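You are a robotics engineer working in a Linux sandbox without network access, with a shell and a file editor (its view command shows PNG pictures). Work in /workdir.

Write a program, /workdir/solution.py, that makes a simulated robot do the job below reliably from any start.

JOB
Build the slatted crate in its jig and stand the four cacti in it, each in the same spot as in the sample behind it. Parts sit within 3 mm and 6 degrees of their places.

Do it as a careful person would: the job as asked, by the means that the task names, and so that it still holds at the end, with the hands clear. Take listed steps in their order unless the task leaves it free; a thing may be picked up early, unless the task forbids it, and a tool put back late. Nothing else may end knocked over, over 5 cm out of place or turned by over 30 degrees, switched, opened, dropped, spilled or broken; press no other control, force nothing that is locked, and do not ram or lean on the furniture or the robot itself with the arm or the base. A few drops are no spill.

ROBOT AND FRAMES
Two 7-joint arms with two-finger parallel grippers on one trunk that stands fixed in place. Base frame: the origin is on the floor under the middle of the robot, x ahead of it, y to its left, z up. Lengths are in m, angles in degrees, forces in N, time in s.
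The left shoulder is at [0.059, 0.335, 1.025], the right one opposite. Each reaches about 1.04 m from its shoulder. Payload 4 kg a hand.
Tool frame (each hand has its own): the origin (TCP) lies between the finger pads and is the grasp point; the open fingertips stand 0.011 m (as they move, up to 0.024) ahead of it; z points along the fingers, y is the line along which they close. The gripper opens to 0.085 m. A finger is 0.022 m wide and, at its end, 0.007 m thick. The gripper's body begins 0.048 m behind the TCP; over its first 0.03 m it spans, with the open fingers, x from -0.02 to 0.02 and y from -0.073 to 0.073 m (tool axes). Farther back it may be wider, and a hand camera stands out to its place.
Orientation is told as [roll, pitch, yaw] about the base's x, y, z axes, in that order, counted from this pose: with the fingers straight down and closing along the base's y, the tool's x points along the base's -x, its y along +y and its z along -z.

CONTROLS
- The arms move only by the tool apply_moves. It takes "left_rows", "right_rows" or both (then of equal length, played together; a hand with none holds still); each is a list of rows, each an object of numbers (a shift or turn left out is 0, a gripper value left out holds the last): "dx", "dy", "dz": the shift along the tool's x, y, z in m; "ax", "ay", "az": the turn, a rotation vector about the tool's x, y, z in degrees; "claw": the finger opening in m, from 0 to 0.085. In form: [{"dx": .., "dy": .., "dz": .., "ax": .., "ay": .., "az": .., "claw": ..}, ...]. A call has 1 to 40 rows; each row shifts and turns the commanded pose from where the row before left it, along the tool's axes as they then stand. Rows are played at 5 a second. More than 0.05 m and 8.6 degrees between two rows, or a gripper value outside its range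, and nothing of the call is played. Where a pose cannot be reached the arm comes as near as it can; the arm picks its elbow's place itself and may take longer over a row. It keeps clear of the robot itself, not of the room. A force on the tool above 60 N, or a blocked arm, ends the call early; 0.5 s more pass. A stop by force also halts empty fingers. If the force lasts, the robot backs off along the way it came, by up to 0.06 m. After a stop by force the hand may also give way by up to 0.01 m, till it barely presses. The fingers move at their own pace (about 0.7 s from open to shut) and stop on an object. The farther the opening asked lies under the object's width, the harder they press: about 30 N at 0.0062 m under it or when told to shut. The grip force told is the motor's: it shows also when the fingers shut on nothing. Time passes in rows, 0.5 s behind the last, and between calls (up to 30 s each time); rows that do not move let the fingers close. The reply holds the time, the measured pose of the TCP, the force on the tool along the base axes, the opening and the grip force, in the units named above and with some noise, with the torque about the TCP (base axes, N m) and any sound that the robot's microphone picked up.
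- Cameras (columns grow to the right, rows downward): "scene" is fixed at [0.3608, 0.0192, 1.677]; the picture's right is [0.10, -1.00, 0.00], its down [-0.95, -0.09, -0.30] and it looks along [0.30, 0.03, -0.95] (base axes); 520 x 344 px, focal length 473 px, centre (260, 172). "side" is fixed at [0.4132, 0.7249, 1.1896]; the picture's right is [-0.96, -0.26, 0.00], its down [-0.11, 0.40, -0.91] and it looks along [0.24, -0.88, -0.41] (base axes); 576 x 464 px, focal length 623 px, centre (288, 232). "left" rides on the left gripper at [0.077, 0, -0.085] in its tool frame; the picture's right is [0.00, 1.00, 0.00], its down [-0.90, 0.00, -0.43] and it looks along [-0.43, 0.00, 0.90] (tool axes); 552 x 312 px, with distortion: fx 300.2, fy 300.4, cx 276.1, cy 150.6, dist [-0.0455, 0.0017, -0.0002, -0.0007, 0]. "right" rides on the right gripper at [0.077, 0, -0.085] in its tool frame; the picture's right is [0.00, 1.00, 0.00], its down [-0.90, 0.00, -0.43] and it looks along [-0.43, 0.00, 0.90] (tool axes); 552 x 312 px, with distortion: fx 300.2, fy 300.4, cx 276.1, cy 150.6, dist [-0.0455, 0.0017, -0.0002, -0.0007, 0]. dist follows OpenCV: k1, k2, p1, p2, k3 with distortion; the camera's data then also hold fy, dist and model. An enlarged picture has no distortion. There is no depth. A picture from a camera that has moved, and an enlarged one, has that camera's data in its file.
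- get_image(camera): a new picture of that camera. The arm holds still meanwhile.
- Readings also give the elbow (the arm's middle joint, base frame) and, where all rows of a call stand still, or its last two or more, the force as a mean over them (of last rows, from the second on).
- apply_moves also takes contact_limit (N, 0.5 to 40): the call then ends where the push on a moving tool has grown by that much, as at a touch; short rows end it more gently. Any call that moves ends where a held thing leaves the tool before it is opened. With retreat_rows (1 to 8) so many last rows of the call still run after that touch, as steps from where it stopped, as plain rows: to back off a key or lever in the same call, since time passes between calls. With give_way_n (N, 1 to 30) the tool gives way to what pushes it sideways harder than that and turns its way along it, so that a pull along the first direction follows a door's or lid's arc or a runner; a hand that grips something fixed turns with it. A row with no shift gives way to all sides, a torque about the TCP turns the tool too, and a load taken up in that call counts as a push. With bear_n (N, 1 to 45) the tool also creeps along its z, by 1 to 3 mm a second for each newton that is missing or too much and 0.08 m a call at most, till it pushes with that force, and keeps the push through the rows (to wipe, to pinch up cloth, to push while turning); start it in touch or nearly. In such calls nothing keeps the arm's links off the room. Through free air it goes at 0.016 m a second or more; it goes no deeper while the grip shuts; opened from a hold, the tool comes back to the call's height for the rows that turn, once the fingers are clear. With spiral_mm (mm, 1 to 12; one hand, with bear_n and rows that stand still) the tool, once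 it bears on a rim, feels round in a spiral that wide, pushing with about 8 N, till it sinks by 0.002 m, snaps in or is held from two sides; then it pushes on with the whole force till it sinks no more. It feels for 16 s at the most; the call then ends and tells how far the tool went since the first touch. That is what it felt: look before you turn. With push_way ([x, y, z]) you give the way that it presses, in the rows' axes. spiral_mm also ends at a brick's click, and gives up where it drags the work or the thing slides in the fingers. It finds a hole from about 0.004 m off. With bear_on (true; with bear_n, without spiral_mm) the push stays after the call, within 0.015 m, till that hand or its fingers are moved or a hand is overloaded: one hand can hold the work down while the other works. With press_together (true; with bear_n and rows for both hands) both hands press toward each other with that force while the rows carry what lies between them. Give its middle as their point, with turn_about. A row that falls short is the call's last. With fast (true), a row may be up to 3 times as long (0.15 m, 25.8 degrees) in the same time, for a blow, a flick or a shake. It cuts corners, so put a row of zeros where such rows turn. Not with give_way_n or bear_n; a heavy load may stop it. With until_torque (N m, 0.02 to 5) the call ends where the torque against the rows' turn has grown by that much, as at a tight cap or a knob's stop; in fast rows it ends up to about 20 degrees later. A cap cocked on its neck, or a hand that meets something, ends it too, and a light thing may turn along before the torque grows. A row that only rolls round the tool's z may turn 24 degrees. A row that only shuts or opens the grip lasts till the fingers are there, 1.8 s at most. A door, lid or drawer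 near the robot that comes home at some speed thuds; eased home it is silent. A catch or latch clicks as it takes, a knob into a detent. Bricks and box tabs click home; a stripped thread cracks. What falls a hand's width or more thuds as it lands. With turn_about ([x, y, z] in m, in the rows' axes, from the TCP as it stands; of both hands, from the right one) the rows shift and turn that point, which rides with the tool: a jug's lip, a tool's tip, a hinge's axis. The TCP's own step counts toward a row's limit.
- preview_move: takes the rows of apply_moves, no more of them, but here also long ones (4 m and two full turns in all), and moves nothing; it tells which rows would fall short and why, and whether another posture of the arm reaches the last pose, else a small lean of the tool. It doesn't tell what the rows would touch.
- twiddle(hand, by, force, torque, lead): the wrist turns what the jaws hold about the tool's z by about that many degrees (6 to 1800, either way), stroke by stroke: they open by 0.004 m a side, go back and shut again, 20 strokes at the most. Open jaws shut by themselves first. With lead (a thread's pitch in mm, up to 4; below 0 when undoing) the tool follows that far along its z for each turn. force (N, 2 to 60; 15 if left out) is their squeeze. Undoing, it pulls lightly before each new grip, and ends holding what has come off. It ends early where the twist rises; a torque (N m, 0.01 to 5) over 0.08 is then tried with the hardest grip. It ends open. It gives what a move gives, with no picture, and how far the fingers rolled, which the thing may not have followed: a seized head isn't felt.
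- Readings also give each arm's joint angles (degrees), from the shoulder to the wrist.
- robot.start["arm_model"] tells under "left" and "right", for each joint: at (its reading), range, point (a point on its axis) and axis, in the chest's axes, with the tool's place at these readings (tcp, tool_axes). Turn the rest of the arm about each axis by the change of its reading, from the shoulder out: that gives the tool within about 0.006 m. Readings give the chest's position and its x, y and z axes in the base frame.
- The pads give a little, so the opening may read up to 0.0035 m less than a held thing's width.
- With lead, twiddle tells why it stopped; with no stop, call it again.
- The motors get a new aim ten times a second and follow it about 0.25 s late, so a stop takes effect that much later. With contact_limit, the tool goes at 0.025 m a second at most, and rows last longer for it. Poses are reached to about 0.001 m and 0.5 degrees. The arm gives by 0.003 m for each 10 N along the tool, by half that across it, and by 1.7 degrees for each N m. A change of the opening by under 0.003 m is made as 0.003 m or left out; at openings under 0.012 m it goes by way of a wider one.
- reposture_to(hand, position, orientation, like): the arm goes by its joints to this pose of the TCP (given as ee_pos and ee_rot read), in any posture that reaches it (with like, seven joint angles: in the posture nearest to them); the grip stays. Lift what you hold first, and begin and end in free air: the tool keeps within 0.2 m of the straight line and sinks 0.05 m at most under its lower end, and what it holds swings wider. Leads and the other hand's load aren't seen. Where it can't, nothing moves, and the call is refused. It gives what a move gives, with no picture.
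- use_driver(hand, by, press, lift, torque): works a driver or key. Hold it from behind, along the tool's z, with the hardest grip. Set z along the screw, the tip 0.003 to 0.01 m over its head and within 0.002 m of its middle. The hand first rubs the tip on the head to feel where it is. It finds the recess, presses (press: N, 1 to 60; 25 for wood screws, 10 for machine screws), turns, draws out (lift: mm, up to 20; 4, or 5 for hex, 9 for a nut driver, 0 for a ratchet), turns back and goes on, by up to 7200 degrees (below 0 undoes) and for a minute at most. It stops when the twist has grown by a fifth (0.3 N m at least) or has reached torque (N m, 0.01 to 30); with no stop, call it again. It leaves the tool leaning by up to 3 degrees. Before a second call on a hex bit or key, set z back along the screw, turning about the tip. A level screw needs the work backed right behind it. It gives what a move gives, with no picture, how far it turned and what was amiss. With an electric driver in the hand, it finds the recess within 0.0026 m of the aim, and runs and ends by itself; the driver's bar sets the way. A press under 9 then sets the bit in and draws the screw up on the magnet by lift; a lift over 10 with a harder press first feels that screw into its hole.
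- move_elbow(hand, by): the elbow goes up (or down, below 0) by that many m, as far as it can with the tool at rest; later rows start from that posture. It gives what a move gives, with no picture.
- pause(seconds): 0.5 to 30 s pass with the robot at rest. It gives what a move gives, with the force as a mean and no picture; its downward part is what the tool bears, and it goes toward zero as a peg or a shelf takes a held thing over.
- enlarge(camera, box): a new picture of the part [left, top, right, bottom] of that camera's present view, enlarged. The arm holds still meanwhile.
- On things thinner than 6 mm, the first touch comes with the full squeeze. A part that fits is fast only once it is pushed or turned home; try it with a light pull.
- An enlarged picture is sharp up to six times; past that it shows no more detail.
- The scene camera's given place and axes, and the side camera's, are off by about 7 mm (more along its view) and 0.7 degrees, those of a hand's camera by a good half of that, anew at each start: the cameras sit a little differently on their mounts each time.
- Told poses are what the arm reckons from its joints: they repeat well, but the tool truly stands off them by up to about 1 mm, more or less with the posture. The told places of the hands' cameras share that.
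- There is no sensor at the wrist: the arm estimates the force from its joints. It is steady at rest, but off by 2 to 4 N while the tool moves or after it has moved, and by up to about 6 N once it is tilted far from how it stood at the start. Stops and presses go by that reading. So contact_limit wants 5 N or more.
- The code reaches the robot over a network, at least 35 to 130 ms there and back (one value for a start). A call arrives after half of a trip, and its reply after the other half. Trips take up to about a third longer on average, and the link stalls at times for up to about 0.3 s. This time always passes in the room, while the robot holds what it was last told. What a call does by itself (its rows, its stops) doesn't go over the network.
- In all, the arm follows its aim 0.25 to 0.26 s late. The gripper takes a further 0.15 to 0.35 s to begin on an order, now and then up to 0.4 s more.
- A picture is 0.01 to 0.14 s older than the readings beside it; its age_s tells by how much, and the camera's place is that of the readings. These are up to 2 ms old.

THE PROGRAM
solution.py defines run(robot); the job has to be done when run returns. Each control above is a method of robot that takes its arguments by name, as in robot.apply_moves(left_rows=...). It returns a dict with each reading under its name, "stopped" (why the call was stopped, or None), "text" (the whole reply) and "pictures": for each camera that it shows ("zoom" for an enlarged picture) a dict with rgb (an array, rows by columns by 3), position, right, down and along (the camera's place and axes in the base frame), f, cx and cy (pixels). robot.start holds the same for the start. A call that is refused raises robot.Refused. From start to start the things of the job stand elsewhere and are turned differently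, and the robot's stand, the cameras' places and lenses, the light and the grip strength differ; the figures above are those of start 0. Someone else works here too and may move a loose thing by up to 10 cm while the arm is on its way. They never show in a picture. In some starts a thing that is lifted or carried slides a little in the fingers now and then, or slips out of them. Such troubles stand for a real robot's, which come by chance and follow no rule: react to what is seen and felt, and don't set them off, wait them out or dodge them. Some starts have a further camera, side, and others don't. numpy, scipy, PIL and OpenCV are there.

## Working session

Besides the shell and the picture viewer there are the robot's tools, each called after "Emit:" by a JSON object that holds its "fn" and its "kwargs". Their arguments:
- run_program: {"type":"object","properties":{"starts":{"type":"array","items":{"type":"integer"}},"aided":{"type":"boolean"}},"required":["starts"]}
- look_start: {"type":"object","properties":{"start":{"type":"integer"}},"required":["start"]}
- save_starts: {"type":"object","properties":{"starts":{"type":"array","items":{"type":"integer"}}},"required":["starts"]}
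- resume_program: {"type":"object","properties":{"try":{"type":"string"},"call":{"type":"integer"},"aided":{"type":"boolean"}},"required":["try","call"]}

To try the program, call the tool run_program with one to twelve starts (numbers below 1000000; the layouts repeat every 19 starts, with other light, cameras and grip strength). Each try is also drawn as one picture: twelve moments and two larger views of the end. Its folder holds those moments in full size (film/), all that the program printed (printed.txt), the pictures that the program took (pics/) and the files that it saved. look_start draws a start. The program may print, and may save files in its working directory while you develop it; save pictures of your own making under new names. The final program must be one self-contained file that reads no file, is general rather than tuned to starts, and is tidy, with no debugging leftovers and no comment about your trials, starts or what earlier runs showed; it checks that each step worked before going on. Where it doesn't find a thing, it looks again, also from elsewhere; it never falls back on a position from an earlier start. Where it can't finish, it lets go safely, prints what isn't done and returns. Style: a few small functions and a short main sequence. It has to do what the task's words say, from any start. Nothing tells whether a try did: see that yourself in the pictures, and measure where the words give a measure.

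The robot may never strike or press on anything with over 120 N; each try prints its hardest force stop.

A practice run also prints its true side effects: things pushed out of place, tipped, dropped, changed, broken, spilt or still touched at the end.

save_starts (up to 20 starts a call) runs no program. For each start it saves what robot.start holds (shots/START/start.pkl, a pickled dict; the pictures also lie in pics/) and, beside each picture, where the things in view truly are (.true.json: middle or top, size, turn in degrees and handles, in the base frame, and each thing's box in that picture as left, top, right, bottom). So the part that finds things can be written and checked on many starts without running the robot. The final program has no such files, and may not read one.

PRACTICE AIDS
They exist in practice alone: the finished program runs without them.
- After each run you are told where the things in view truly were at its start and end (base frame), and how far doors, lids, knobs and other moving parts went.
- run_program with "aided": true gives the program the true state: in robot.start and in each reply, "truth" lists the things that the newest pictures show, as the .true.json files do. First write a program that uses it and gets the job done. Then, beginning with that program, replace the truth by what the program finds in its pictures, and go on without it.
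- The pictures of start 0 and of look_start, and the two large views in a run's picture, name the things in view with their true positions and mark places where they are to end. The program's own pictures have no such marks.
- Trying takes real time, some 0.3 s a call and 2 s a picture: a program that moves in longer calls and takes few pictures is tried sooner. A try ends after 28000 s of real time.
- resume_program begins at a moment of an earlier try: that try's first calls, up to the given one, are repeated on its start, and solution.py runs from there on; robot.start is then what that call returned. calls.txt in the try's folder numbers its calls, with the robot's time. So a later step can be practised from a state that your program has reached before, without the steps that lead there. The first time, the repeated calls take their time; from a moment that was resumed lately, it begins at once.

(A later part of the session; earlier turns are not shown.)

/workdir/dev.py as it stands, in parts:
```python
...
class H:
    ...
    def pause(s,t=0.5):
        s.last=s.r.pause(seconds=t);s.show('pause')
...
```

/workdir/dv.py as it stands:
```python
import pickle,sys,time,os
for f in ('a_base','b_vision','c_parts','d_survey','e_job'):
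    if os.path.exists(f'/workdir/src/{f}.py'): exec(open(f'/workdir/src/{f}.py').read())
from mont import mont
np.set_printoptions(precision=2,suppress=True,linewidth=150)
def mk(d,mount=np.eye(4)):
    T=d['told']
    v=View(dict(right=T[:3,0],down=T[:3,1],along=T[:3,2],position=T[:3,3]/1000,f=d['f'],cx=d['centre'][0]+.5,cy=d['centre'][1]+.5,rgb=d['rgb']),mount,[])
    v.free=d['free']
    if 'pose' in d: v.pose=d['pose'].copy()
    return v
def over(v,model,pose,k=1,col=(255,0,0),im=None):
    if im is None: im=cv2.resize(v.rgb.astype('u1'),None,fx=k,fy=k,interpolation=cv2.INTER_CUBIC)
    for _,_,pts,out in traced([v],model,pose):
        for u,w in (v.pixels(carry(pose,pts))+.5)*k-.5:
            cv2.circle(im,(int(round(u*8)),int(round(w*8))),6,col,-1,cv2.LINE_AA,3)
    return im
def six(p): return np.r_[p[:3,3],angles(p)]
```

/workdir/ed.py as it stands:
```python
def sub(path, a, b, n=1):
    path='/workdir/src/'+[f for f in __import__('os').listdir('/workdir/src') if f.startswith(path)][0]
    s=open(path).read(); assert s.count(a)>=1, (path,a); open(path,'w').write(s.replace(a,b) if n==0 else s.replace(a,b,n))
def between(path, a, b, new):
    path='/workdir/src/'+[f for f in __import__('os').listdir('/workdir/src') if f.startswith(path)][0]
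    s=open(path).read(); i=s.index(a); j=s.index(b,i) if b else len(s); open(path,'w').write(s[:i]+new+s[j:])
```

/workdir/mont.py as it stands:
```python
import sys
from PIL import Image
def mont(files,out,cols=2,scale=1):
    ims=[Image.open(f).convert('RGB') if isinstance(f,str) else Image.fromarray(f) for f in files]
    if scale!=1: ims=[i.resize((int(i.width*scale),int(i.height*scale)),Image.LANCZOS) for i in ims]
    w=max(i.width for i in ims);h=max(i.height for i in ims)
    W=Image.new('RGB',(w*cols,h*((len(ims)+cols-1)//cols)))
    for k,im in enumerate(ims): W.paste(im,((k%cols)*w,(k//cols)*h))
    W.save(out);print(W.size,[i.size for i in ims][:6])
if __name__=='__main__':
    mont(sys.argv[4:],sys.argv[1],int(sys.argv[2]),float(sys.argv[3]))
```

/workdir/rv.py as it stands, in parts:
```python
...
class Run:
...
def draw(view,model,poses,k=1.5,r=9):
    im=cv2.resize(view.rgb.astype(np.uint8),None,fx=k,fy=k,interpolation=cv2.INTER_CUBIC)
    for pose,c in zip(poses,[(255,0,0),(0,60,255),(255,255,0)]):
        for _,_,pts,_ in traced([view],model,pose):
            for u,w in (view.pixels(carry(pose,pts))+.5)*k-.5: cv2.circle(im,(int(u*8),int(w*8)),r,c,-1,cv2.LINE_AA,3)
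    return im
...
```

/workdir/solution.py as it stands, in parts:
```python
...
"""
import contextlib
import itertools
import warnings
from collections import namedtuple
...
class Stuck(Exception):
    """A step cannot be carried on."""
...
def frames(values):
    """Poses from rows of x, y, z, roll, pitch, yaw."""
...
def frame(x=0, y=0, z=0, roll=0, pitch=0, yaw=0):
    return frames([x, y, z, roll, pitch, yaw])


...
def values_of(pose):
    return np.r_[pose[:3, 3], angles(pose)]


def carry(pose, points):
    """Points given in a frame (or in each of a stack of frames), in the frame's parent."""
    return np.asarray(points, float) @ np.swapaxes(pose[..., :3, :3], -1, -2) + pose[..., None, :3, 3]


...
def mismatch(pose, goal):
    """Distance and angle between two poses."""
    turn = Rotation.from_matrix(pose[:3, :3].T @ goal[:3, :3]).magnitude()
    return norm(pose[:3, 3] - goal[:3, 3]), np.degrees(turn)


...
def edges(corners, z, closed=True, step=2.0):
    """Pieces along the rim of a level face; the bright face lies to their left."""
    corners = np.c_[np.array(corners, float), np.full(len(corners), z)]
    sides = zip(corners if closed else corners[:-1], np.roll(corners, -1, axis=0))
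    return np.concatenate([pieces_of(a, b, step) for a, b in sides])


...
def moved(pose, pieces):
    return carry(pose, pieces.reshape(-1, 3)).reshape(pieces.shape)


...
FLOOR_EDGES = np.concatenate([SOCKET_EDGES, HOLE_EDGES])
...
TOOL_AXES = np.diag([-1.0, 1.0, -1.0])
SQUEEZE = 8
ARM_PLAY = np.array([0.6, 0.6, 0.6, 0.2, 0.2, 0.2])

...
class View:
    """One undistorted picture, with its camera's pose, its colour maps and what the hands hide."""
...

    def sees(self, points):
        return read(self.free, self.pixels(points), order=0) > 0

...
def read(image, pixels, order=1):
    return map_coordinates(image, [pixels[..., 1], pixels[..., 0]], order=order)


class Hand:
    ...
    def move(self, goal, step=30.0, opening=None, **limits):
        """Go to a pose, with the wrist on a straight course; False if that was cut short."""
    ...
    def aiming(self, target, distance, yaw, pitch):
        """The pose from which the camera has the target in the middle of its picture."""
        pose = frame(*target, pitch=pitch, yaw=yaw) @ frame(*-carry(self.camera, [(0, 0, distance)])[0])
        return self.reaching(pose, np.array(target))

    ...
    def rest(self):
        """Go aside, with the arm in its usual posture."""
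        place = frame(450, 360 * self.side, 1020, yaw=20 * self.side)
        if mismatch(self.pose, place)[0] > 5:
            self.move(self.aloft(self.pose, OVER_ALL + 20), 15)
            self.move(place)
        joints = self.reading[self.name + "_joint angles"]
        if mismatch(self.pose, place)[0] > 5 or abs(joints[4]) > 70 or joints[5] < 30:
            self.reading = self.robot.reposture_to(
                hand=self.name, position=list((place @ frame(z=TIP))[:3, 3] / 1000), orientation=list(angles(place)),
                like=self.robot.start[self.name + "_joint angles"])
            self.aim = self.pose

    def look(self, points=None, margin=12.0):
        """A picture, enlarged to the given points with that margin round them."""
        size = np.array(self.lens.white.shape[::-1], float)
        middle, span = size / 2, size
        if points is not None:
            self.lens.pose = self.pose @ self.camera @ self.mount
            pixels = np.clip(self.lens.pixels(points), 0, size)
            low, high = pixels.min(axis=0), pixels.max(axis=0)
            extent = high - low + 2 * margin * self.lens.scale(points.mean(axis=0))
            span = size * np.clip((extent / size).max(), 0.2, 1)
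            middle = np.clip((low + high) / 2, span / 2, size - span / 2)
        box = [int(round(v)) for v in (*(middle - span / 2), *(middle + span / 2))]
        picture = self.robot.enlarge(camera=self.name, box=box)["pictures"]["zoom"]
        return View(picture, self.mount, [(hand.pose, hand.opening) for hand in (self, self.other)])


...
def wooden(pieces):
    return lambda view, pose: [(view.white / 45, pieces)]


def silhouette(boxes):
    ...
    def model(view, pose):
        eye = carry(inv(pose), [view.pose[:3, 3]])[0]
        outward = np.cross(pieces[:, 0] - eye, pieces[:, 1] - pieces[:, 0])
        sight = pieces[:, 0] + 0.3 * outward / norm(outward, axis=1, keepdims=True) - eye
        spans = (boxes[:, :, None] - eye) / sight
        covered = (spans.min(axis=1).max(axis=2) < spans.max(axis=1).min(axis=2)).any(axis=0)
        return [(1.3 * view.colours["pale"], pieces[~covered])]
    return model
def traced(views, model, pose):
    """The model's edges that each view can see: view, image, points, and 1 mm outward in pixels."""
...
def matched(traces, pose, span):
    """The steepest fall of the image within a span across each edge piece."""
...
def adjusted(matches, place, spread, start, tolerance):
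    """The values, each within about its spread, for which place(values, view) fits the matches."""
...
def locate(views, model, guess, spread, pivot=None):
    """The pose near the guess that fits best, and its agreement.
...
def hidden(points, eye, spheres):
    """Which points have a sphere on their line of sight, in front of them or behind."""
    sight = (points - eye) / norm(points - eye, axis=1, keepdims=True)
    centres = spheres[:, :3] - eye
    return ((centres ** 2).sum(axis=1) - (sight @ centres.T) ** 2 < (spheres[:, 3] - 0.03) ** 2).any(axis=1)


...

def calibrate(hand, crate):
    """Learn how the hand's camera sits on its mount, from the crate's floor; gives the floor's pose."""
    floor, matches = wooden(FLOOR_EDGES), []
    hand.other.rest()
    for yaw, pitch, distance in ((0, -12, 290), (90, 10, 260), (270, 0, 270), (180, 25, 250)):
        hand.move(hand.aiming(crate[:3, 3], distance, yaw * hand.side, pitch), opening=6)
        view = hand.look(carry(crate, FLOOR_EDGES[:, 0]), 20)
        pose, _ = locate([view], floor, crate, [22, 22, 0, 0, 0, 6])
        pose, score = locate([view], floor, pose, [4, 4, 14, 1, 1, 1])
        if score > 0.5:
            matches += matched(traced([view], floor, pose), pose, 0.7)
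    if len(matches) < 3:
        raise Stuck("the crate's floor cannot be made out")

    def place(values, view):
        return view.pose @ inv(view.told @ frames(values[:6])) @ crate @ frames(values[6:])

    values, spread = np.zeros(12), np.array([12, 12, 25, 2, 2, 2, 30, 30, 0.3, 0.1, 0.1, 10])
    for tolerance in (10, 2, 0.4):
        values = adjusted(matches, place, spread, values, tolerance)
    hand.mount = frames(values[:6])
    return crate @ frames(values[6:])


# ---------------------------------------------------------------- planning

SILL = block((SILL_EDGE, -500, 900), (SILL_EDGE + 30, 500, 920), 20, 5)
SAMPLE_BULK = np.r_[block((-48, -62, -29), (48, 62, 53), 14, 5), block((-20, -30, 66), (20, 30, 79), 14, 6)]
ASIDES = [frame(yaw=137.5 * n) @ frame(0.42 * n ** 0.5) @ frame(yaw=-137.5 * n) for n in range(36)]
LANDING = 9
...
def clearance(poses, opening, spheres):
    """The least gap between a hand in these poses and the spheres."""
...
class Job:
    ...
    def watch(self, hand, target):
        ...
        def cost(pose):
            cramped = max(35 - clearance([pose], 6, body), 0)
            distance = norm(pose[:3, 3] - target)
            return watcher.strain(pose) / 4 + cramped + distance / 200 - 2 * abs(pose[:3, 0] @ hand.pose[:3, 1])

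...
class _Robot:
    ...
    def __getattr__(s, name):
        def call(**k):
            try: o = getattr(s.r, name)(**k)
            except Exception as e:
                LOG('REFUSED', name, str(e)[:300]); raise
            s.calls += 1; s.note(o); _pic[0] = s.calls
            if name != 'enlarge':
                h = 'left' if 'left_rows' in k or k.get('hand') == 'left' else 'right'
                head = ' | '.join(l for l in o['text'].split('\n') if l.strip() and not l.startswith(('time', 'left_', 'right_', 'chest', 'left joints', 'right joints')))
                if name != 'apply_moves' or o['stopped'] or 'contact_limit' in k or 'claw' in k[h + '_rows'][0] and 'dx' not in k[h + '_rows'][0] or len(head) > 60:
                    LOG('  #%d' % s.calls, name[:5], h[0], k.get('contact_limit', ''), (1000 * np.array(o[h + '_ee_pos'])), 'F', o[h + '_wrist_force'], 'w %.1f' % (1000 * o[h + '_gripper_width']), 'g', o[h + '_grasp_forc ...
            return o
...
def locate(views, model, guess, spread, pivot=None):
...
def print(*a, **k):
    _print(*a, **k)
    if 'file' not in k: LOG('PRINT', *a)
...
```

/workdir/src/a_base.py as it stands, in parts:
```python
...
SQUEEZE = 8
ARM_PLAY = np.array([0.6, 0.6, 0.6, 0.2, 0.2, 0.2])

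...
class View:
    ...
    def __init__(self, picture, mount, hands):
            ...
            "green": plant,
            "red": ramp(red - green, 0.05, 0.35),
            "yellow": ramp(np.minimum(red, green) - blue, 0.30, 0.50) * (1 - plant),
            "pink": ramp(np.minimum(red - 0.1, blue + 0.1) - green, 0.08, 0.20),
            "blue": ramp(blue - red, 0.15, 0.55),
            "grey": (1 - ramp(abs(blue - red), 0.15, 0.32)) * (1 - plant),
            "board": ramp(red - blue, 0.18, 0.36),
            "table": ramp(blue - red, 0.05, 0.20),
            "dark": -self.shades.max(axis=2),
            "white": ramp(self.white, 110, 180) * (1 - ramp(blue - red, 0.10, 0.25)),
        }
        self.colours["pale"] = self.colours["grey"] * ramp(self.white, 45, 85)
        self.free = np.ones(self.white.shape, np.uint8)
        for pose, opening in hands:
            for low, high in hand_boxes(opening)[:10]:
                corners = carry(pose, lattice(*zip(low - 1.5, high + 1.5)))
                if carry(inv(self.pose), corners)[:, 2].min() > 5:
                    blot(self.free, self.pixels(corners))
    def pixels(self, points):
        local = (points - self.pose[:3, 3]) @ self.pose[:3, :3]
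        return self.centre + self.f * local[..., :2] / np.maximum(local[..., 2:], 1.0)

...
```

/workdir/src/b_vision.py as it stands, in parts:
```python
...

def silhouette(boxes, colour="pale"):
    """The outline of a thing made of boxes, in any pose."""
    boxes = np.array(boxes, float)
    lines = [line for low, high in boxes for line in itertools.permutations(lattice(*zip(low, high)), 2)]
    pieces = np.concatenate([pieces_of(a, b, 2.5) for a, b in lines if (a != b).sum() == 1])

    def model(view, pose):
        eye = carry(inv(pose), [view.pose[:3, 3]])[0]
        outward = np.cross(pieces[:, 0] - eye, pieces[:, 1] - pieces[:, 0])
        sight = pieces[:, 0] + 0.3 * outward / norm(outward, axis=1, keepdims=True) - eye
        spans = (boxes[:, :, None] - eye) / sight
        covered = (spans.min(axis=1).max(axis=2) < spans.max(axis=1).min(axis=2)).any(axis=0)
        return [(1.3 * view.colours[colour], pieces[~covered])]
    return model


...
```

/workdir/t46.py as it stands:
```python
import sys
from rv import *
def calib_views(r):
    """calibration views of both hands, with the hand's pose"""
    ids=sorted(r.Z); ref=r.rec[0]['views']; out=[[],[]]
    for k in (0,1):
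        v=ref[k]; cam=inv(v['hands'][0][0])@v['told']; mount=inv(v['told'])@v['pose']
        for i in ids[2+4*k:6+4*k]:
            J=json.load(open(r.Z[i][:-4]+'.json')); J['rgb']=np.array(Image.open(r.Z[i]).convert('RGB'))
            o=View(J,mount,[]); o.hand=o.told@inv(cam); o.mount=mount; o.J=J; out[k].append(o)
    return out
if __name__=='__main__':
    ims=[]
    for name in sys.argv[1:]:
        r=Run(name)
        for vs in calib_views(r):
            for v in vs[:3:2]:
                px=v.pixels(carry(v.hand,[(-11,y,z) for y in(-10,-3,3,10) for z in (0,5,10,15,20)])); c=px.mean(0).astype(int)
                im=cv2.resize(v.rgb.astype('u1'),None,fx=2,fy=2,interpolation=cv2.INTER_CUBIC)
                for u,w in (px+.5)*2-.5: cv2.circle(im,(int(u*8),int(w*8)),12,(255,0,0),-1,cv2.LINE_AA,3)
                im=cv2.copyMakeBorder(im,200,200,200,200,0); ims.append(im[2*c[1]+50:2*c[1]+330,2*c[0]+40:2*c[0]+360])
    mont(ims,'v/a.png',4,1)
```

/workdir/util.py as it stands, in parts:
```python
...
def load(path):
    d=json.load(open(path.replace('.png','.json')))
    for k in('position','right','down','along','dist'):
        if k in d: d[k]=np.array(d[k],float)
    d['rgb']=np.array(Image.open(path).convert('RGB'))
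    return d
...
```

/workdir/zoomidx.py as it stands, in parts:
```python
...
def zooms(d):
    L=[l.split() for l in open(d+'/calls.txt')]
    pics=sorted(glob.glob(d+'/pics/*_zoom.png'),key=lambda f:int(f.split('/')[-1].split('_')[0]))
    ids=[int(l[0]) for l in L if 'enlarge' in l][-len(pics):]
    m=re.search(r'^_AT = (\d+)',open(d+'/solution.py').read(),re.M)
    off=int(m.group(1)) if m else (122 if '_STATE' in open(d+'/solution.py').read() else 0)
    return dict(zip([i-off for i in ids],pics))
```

```bash
cd /workdir && python3 - <<'E'
from ed import *
sub('b','''def silhouette(boxes, colour="pale"):
    """The outline of a thing made of boxes, in any pose."""''','''def fingertips(view, pose):
    return [(-view.shades.max(axis=2), FINGER_EDGES)]


def silhouette(boxes):
    """The outline of a wooden thing made of boxes, in any pose."""''')
sub('b','view.colours[colour], pieces[~covered]','view.colours["pale"], pieces[~covered]')
sub('a','''            "dark": -self.shades.max(axis=2),
''','')
sub('a','import contextlib\n','import contextlib\nimport copy\n')
sub('a','''SQUEEZE = 8
''','''SQUEEZE, AJAR = 8, 6
FINGER_EDGES = np.concatenate([moved(frame(pitch=-90), edges([(start, y), (end, y)], 11, False, 0.3))
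                               for start, end, y in ((5, 14, -9.4), (14, 5, -2.7), (5, 14, 2.7), (14, 5, 9.4))])
''')
sub('a','''        size = np.array(self.lens.white.shape[::-1], float)
''','''        self.reading = self.robot.pause(seconds=0.5)
        size = np.array(self.lens.white.shape[::-1], float)
''')
sub('a','''    def sees(self, points):''','''    def with_fingers(self):
        """The same view, with nothing counted as hidden."""
        view = copy.copy(self)
        view.free = np.ones_like(self.free)
        return view

    def sees(self, points):''')
between('d','def calibrate(',None,'''def calibrate(hand, crate):
    """Learn how the hand's camera sits on its mount, from the crate's floor and the fingers; gives the floor's pose."""
    floor, matches, tips = wooden(FLOOR_EDGES), [], {}
    hand.other.rest()
    for yaw, pitch, distance in ((0, -12, 290), (90, 10, 260), (270, 0, 270), (180, 25, 250)):
        hand.move(hand.aiming(crate[:3, 3], distance, yaw * hand.side, pitch), opening=AJAR)
        view = hand.look(carry(crate, FLOOR_EDGES[:, 0]), 20)
        tips[view.with_fingers()] = hand.pose
        pose, _ = locate([view], floor, crate, [22, 22, 0, 0, 0, 6])
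        pose, score = locate([view], floor, pose, [4, 4, 14, 1, 1, 1])
        if score > 0.5:
            matches += matched(traced([view], floor, pose), pose, 0.7)
    if len(matches) < 3:
        raise Stuck("the crate's floor cannot be made out")

    def place(values, view):
        return view.pose @ inv(view.told @ frames(values[:6])) @ tips.get(view, crate @ frames(values[6:]))

    values, spread = np.zeros(12), np.array([12, 12, 25, 2, 2, 2, 30, 30, 0.3, 0.1, 0.1, 10])
    for tolerance in (10, 2):
        values = adjusted(matches, place, spread, values, tolerance)
    for view in tips:
        pose, _ = locate([view], fingertips, place(values, view), [0, 3, 0, 0, 0, 0])
        matches += matched(traced([view], fingertips, pose), pose, 0.7)
    for tolerance in (2, 0.4):
        values = adjusted(matches, place, spread, values, tolerance)
    hand.mount = frames(values[:6])
    return crate @ frames(values[6:])
''')
sub('e','opening=6','opening=AJAR',0)
sub('a','''        if mismatch(self.pose, place)[0] > 5:''','''        if mismatch(self.pose, place)[0] > 5:''')
sub('e','clearance([pose], 6, body)','clearance([pose], AJAR, body)')
sub('z',"if name != 'enlarge':","if name not in ('enlarge', 'pause'):")
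E
cat > t50.py <<'E'
import sys
from t46 import *
import dv
Y0=[10,-90,10,60,-40,60,-40,-40,10,-40,10,-40,10,60,10,10,60,10,10]
for d in sorted(glob.glob('runs/02[0-8]_start*'))[int(sys.argv[1])::2]:
    r=Run.__new__(Run); r.d=d; D=pickle.load(open(d+'/rec.pkl','rb')); r.rec=D['rec']; r.Z=__import__('zoomidx').zooms(d)
    if '_STATE' in open(d+'/solution.py').read().split('def _restore')[-1] : continue
    cv=calib_views(r); s=d[5:]
    for k,vs in enumerate(cv):
        C=[values_of(inv(v['hands'][0][0])@v['told']) for R in r.rec for v in R['views'] if (v['told'][1,3]>v['hands'][1][0][1,3])==(k==0)]
        cam=frames(np.median(C,0)); it=iter(vs)
        class H:
            side=1; aiming=move=rest=lambda *a,**k:None
            def look(s,*a):
                v=next(it); s.pose=v.told@inv(cam); return View(v.J,np.eye(4),[(s.pose,6)])
        h=H(); h.other=h; y0=Y0[int(d.split('start')[1])]
        fl=calibrate(h,frame(680,y0+2,748)); sh=[]
        for v in vs:
            v.pose=v.told@h.mount; hand=v.told@inv(cam); p,sc=locate([v],fingertips,hand,(0,3,0,0,0,0)); sh.append([(inv(hand)@p)[1,3],sc])
        sh=np.array(sh); s+='  y %4.1f sc %.2f floor %s dm %s'%(sh[:,0].mean(),sh[:,1].min(),six(inv(frame(678,y0,748))@fl)[[0,1,5]],six(inv(vs[0].mount)@h.mount)[[0,1,2,4]])
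    print(s,flush=True)
E
python3 t50.py 0 > /tmp/b & python3 t50.py 1; wait; cat /tmp/b;  cat /tmp/a | grep -c ok; grep FAIL /tmp/a
```

```text
020_start3  y  0.2 sc 0.35 floor [-1.1  0.6 -0.2] dm [-0.4  0.5  0.   0.1]  y -0.1 sc 0.33 floor [ 2.1  1.4 -0.3] dm [-1.  -2.6  0.   0.2]
020_start9  y  0.0 sc 0.43 floor [-1.1  0.4 -0.1] dm [ 1.7  1.   0.2 -0.4]  y -0.8 sc 0.43 floor [-0.5 -0.3  0.5] dm [-0.2  0.2 -0.   0. ]
021_start7  y -0.1 sc 0.25 floor [0.7 0.3 0.2] dm [-0.9  1.3  0.1  0.2]  y  0.2 sc 0.12 floor [0.1 1.3 0. ] dm [-1.8  1.   0.1  0.4]
024_start1  y -0.0 sc 0.33 floor [-1.3 -0.1 -0. ] dm [ 2.3  1.   0.1 -0.5]  y -1.4 sc 0.24 floor [ 0.1 -0.6  0.5] dm [-1.2  0.4 -0.1  0.2]
024_start7  y  0.0 sc 0.18 floor [0.9 0.3 0.3] dm [ 0.2  0.4  0.  -0. ]  y  0.3 sc 0.13 floor [ 0.2  1.2 -0.2] dm [-0.6 -0.1  0.   0.1]
027_start16  y -0.0 sc 0.30 floor [-0.   0.6 -0.1] dm [ 1.  -0.3 -0.  -0.2]  y -0.0 sc 0.39 floor [-0.1 -0.8 -0.1] dm [-1.6  0.8  0.1  0.3]
027_start4  y  0.1 sc 0.44 floor [-0.  -0.4 -0.3] dm [-1.5  1.1  0.   0.3]  y -0.5 sc 0.46 floor [ 0.1 -0.5  0. ] dm [-1.4  0.4  0.   0.3]
028_start12  y  0.0 sc 0.39 floor [-0.1 -0.8 -0.4] dm [-1.6  0.8  0.1  0.3]  y  0.0 sc 0.35 floor [-0.3 -0.6 -0.4] dm [ 1.   0.2 -0.  -0.2]
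028_start15  y  0.0 sc 0.44 floor [ 0.8  0.7 -0.1] dm [ 3.4  1.2  0.2 -0.7]  y -0.1 sc 0.42 floor [0.  0.2 0.4] dm [-0.3  0.2 -0.   0.1]
020_start2  y -0.0 sc 0.31 floor [ 0.2 -0.4 -0.1] dm [ 1.1  1.   0.  -0.2]  y -0.0 sc 0.31 floor [-0.5  0.5  0. ] dm [-0.9 -1.7 -0.   0.2]
020_start5  y -0.0 sc 0.36 floor [ 0.5 -0.8  0.2] dm [ 2.2 -0.5 -0.1 -0.5]  y -0.0 sc 0.46 floor [ 0.2 -0.2 -0.4] dm [ 0.8  0.8 -0.  -0.2]
021_start3  y  0.0 sc 0.30 floor [-1.1  0.7 -0.4] dm [-1.4 -0.1  0.1  0.3]  y -0.0 sc 0.28 floor [ 1.9  1.4 -0.5] dm [-2.4 -3.7  0.1  0.5]
024_start0  y  0.0 sc 0.33 floor [-1.2  1.1  0. ] dm [ 0.3  1.1 -0.  -0.1]  y  1.4 sc 0.32 floor [ 0.1 -0.1 -0. ] dm [ 0.5  0.1 -0.  -0.1]
024_start16  y  0.0 sc 0.26 floor [-0.1  0.5 -0. ] dm [ 0.1  0.4  0.  -0. ]  y  0.0 sc 0.41 floor [-0.1 -0.9  0. ] dm [-1.7 -0.1  0.   0.4]
027_start10  y  0.1 sc 0.34 floor [-0.6  0.1 -0.4] dm [ 0.5  1.5 -0.1 -0.1]  y -0.0 sc 0.42 floor [-0.2  0.1  0.5] dm [-0.4  1.3 -0.   0.1]
027_start17  y -0.1 sc 0.45 floor [ 0.4 -1.  -0. ] dm [-1.3  0.6  0.   0.3]  y -0.5 sc 0.40 floor [ 0.5 -0.2  0. ] dm [-1.6 -0.   0.   0.3]
028_start11  y  0.0 sc 0.30 floor [ 0.7 -0.7 -0. ] dm [-0.3  0.2 -0.   0.1]  y -1.3 sc 0.23 floor [0.2 0.2 0.1] dm [-2.   0.   0.   0.4]
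028_start13  y  0.1 sc 0.17 floor [-0.6  0.7  0. ] dm [ 1.6  1.4 -0.  -0.3]  y  0.6 sc 0.21 floor [-0.1 -0.  -0.1] dm [ 1.6  0.3 -0.1 -0.4]
17
4 -90 [ 855.8 -177.   -30.1] ('FAIL', [('bar', 803, -35, 22), ('col', 940, -66, 122), ('clu', 541, 8, -136), ('sag', 506, -233, 21)], 'bar:r-157/24 STUCK column cactus') 0
5 -90 [ 874.1 -173.   -31.1] ('FAIL', [('bar', 841, -36, -92), ('col', 917, -33, 64), ('clu', 592, -285, 178), ('sag', 576, -200, 158)], 'bar:r-181/23 STUCK column cactus') 0
17 60 [852.8   6.4  28.1] ('FAIL', [('bar', 924, -104, 75), ('col', 595, -110, 166), ('clu', 924, 140, -160), ('sag', 807, 111, 100)], 'STUCK barrel cactus') 0
```

```bash
cd /workdir && python3 - <<'E'
from ed import *
sub('b','''def fingertips(view, pose):
    return [(-view.shades.max(axis=2), FINGER_EDGES)]
''','''def fingertips(opening):
    """The long edges of the dark fingertips, as their own hand's camera sees them."""
    lines = [(edges([(9, y), (15, y)], x, False, 0.2)[:, ::way * side] * [1, side, 1])
             for side in (1, -1) for x, y, way in ((-11, opening / 2, 1), (11, opening / 2 + 6.5, -1))]
    pieces = moved(frame(pitch=-90), np.concatenate(lines))
    return lambda view, pose: [(-view.shades.max(axis=2), pieces)]
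''')
between('a','FINGER_EDGES = ','ARM_PLAY','')
sub('d','''        pose, _ = locate([view], fingertips, place(values, view), [0, 3, 0, 0, 0, 0])
        matches += matched(traced([view], fingertips, pose), pose, 0.7)''','''        pose, _ = locate([view], fingertips(hand.opening), place(values, view), [0, 3, 0, 0, 0, 0])
        matches += matched(traced([view], fingertips(hand.opening), pose), pose, 0.7)''')
s=open('t50.py').read()
s=s.replace("h=H();","h=H(); h.opening=r.rec[0]['views'][k]['hands'][0][1];").replace("locate([v],fingertips,hand,(0,3,0,0,0,0));","locate([v],fingertips(h.opening),hand,(0,3,0,0,0,0)); c=v.pixels(carry(hand,[(0,0,8)]))[0].astype(int); ims.append(cv2.copyMakeBorder(draw(v,fingertips(h.opening),[p],1,4),100,100,100,100,0)[c[1]+20:c[1]+140,c[0]+20:c[0]+180]);").replace("y %4.1f sc","o %.1f y %4.1f sc").replace("%(sh[:,0].mean()","%(h.opening,sh[:,0].mean()").replace("import dv\n","ims=[]\n")+"mont(ims,'v/%s.png'%sys.argv[1],8,1)\n"
open('t50.py','w').write(s)
E
python3 t50.py 0 > /tmp/b & python3 t50.py 1; wait; cat /tmp/b
```

```text
020_start3  o 6.5 y -0.0 sc 0.51 floor [-1.3  0.4 -1.1] dm [ 7.4  0.6 -0.2 -1.6]  o 5.3 y  1.3 sc 0.48 floor [2.1 1.6 0.9] dm [-7.9  0.9  0.3  1.7]
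020_start9  o 5.8 y  0.0 sc 0.71 floor [-1.1  0.9  1.2] dm [-7.2  0.6 -0.   1.5]  o 6.7 y -0.2 sc 0.09 floor [-0.5 -0.3  0.2] dm [ 1.   0.3  0.  -0.2]
021_start7  o 6.7 y -0.2 sc -0.14 floor [ 0.7  0.3 -0.1] dm [-0.1  0.4  0.   0. ]  o 6.3 y -0.0 sc 0.51 floor [ 0.   1.  -2.2] dm [ 7.3  0.4 -0.4 -1.5]
024_start1  o 6.0 y  0.1 sc 0.36 floor [-1.1  0.4  2.1] dm [-6.7  0.5 -0.2  1.4]  o 7.2 y  1.0 sc -0.15 floor [ 0.1 -0.7  0.1] dm [ 0.3  0.4 -0.1 -0.1]
024_start7  o 6.7 y -0.1 sc -0.20 floor [0.9 0.3 0.2] dm [ 1.   0.4  0.  -0.2]  o 6.3 y -0.0 sc 0.52 floor [ 0.1  1.  -1.8] dm [ 7.5  0.5 -0.5 -1.6]
027_start16  o 5.6 y  1.0 sc -0.11 floor [-0.1  0.7  0.1] dm [ 0.7  0.2  0.  -0.2]  o 6.0 y  0.3 sc -0.12 floor [-0.1 -0.8 -0.3] dm [-1.2 -0.   0.   0.3]
027_start4  o 6.1 y -0.2 sc 0.71 floor [-0.2 -0.5 -1.5] dm [ 7.4  0.6  0.1 -1.5]  o 6.8 y  0.0 sc 0.61 floor [ 0.2 -0.3  0.8] dm [-8.7 -0.2  0.   1.9]
028_start12  o 5.9 y -0.0 sc 0.70 floor [-0.3 -1.1 -1.5] dm [ 6.8  0.7 -0.2 -1.4]  o 5.7 y  0.0 sc -0.26 floor [-0.3 -0.6 -0.2] dm [ 0.7 -0.  -0.  -0.1]
028_start15  o 6.0 y  0.0 sc 0.63 floor [0.8 1.1 1.9] dm [-6.1  0.2 -0.2  1.3]  o 6.4 y -0.3 sc -0.02 floor [0.  0.1 0.1] dm [ 0.7  0.3  0.  -0.2]
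(1280, 1080) [(160, 120), (160, 120), (160, 120), (160, 120), (160, 120), (160, 120)]
020_start2  o 5.6 y  0.0 sc -0.29 floor [ 0.3 -0.3 -0.1] dm [ 0.9  0.1 -0.  -0.2]  o 5.3 y -0.8 sc -0.22 floor [-0.5  0.5  0.1] dm [-0.8 -0.1  0.   0.2]
020_start5  o 5.7 y  0.0 sc 0.50 floor [ 0.8 -0.4  2.5] dm [-7.1  0.9 -0.1  1.5]  o 6.0 y -0.0 sc -0.11 floor [ 0.3 -0.2 -0.3] dm [ 0.7 -0.3 -0.  -0.2]
021_start3  o 6.5 y -0.0 sc 0.57 floor [-1.3  0.5 -1.8] dm [ 6.4  1.1 -0.1 -1.3]  o 5.3 y -0.2 sc 0.47 floor [ 1.8  1.1 -1.5] dm [ 4.1  1.1 -0.2 -0.9]
024_start0  o 6.0 y  0.7 sc -0.26 floor [-1.2  1.2  0.1] dm [-0.2  0.   0.   0. ]  o 7.2 y -1.4 sc -0.13 floor [ 0.1 -0.   0.3] dm [-0.6  0.3  0.   0.1]
024_start16  o 6.0 y -0.2 sc -0.13 floor [-0.1  0.5 -0.1] dm [-0.2  0.4  0.   0. ]  o 5.6 y  0.5 sc -0.05 floor [-0.1 -0.9 -0.2] dm [-1.3  0.2  0.   0.3]
027_start10  o 6.4 y -0.1 sc -0.28 floor [-0.5  0.1 -0.4] dm [ 0.2  0.4 -0.  -0. ]  o 6.1 y -0.6 sc -0.09 floor [-0.2  0.1  0.3] dm [-0.   0.2 -0.   0. ]
027_start17  o 5.9 y  0.0 sc 0.40 floor [ 0.5 -0.7  0.1] dm [-9.3 -1.7 -0.2  1.9]  o 6.7 y -0.0 sc -0.04 floor [ 0.4 -0.2 -0.1] dm [-0.6  0.3  0.   0.1]
028_start11  o 6.4 y  0.6 sc -0.26 floor [ 0.7 -0.8 -0.2] dm [ 0.4  0.2  0.  -0.1]  o 7.0 y  0.8 sc -0.23 floor [ 0.2  0.1 -0.1] dm [-0.8  0.2  0.   0.2]
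028_start13  o 6.0 y  0.1 sc -0.30 floor [-0.5  0.7  0.1] dm [ 1.2  0.4 -0.  -0.3]  o 6.8 y -0.0 sc -0.04 floor [-0.1  0.1 -0.1] dm [ 0.2  0.1 -0.  -0. ]
(1280, 1080) [(160, 120), (160, 120), (160, 120), (160, 120), (160, 120), (160, 120)]
```

View /workdir/v/0.png

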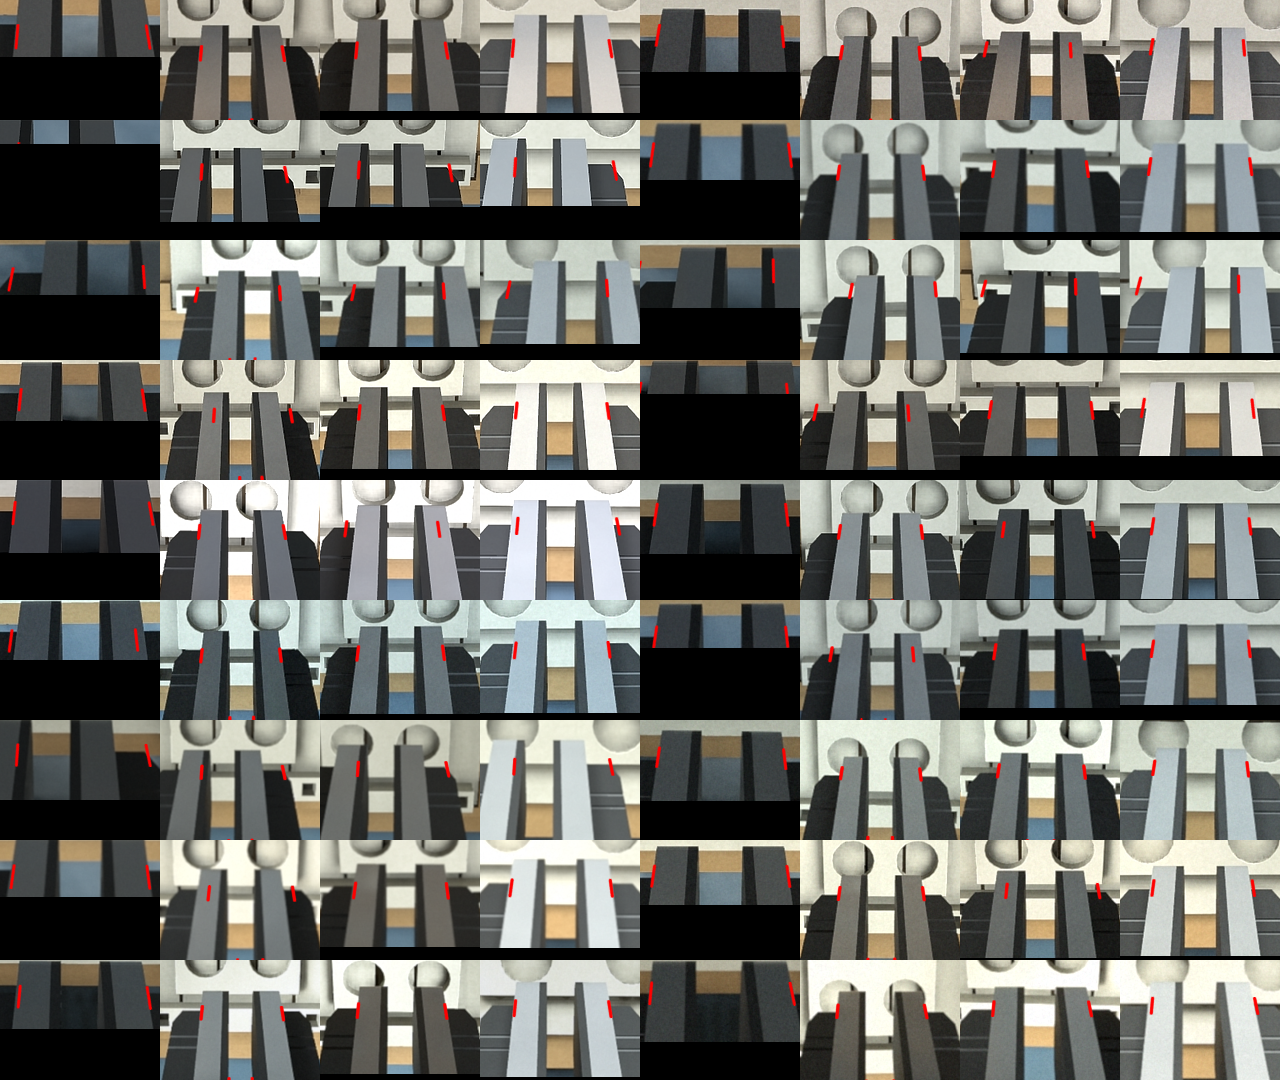

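```bash
cd /workdir && python3 - <<'E'
from ed import *
between('b','    lines = [(edges([(9, y)','    return lambda view, pose: [(-view','''    inner, outer = opening / 2 - 0.3, opening / 2 + 6.5
    lines = [(4, 16, inner), (7, 4, outer), (16, 4, -inner), (4, 7, -outer)]
    pieces = np.concatenate([moved(frame(pitch=-90), edges([(a, y), (b, y)], 11, False, 0.25)) for a, b, y in lines])
''')
E
python3 t50.py 0 > /tmp/b & python3 t50.py 1; wait; cat /tmp/b
```

```text
020_start3  o 6.5 y  0.0 sc 0.63 floor [-1.1  0.6 -0.1] dm [-0.9  0.5  0.   0.2]  o 5.3 y  0.0 sc 0.65 floor [ 2.1  1.4 -0.1] dm [-1.3  0.1  0.1  0.3]
020_start9  o 5.8 y  0.0 sc 0.75 floor [-1.1  0.4 -0.2] dm [ 1.7  1.3  0.2 -0.4]  o 6.7 y -0.1 sc 0.66 floor [-0.5 -0.3  0.2] dm [ 0.7  1.   0.1 -0.1]
021_start7  o 6.7 y  0.0 sc 0.35 floor [0.7 0.3 0.1] dm [-0.4  1.   0.1  0.1]  o 6.3 y  0.2 sc 0.33 floor [ 0.2  1.3 -0.1] dm [-1.2  0.3  0.1  0.3]
024_start1  o 6.0 y -0.0 sc 0.57 floor [-1.3 -0.1 -0. ] dm [ 2.4  1.4  0.2 -0.5]  o 7.2 y -0.0 sc 0.71 floor [ 0.1 -0.7  0.2] dm [ 0.3  0.9 -0.  -0.1]
024_start7  o 6.7 y  0.0 sc 0.37 floor [0.9 0.3 0.1] dm [ 1.1  1.   0.  -0.2]  o 6.3 y  0.2 sc 0.33 floor [ 0.2  1.2 -0.1] dm [-0.7  0.2  0.   0.1]
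027_start16  o 5.6 y  0.0 sc 0.57 floor [-0.1  0.6 -0.1] dm [ 1.2  0.5  0.  -0.3]  o 6.0 y  0.0 sc 0.64 floor [-0.1 -0.8 -0.1] dm [-1.6  0.4  0.   0.3]
027_start4  o 6.1 y -0.0 sc 0.73 floor [-0.  -0.4 -0.2] dm [-1.7  1.3  0.   0.3]  o 6.8 y  0.0 sc 0.73 floor [ 0.1 -0.5 -0.2] dm [-0.6  0.8  0.   0.1]
028_start12  o 5.9 y  0.1 sc 0.65 floor [-0.1 -0.8 -0.4] dm [-1.5  0.7  0.   0.3]  o 5.7 y  0.0 sc 0.67 floor [-0.3 -0.6 -0.4] dm [ 1.2  1.2 -0.1 -0.3]
028_start15  o 6.0 y -0.0 sc 0.68 floor [ 0.8  0.7 -0.1] dm [ 3.3  1.   0.1 -0.7]  o 6.4 y -0.0 sc 0.65 floor [0.  0.2 0.3] dm [-0.   0.7  0.   0. ]
(1280, 1080) [(160, 120), (160, 120), (160, 120), (160, 120), (160, 120), (160, 120)]
020_start2  o 5.6 y -0.0 sc 0.64 floor [ 0.3 -0.4 -0.2] dm [ 1.5  0.2 -0.1 -0.3]  o 5.3 y  0.0 sc 0.61 floor [-0.6  0.5  0. ] dm [-1.1  0.7  0.1  0.2]
020_start5  o 5.7 y -0.0 sc 0.70 floor [ 0.5 -0.8  0. ] dm [ 2.1  0.1 -0.  -0.4]  o 6.0 y -0.2 sc 0.60 floor [ 0.2 -0.2 -0.3] dm [ 0.6  0.9 -0.  -0.1]
021_start3  o 6.5 y -0.0 sc 0.67 floor [-1.1  0.7 -0.3] dm [-2.   0.6  0.1  0.4]  o 5.3 y  0.0 sc 0.65 floor [ 1.9  1.4 -0.3] dm [-2.7 -0.4  0.2  0.6]
024_start0  o 6.0 y  0.0 sc 0.59 floor [-1.2  1.2  0.1] dm [ 0.3  1.4 -0.  -0.1]  o 7.2 y  0.0 sc 0.67 floor [0.1 0.  0.4] dm [-1.   0.4  0.   0.2]
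024_start16  o 6.0 y -0.0 sc 0.54 floor [-0.1  0.5  0. ] dm [ 0.   0.4  0.  -0. ]  o 5.6 y -0.0 sc 0.58 floor [-0.1 -0.9  0. ] dm [-1.7  0.9  0.1  0.4]
027_start10  o 6.4 y -0.0 sc 0.70 floor [-0.6  0.1 -0.3] dm [ 0.   2.1 -0.1 -0. ]  o 6.1 y -0.0 sc 0.67 floor [-0.2  0.1  0.4] dm [-0.4  1.  -0.   0.1]
027_start17  o 5.9 y -0.1 sc 0.58 floor [ 0.4 -1.  -0. ] dm [-1.6  0.1  0.   0.3]  o 6.7 y  0.0 sc 0.60 floor [ 0.4 -0.2 -0.2] dm [-0.6  0.8  0.   0.1]
028_start11  o 6.4 y -0.0 sc 0.63 floor [ 0.6 -0.8 -0.4] dm [ 0.7  1.7  0.  -0.2]  o 7.0 y  0.0 sc 0.67 floor [ 0.2  0.1 -0.2] dm [-0.6  0.8  0.   0.1]
028_start13  o 6.0 y  0.1 sc 0.49 floor [-0.6  0.7 -0. ] dm [ 1.8  1.2 -0.  -0.4]  o 6.8 y  0.1 sc 0.51 floor [-0.1  0.   0. ] dm [ 1.2  0.6 -0.  -0.3]
(1280, 1080) [(160, 120), (160, 120), (160, 120), (160, 120), (160, 120), (160, 120)]
```

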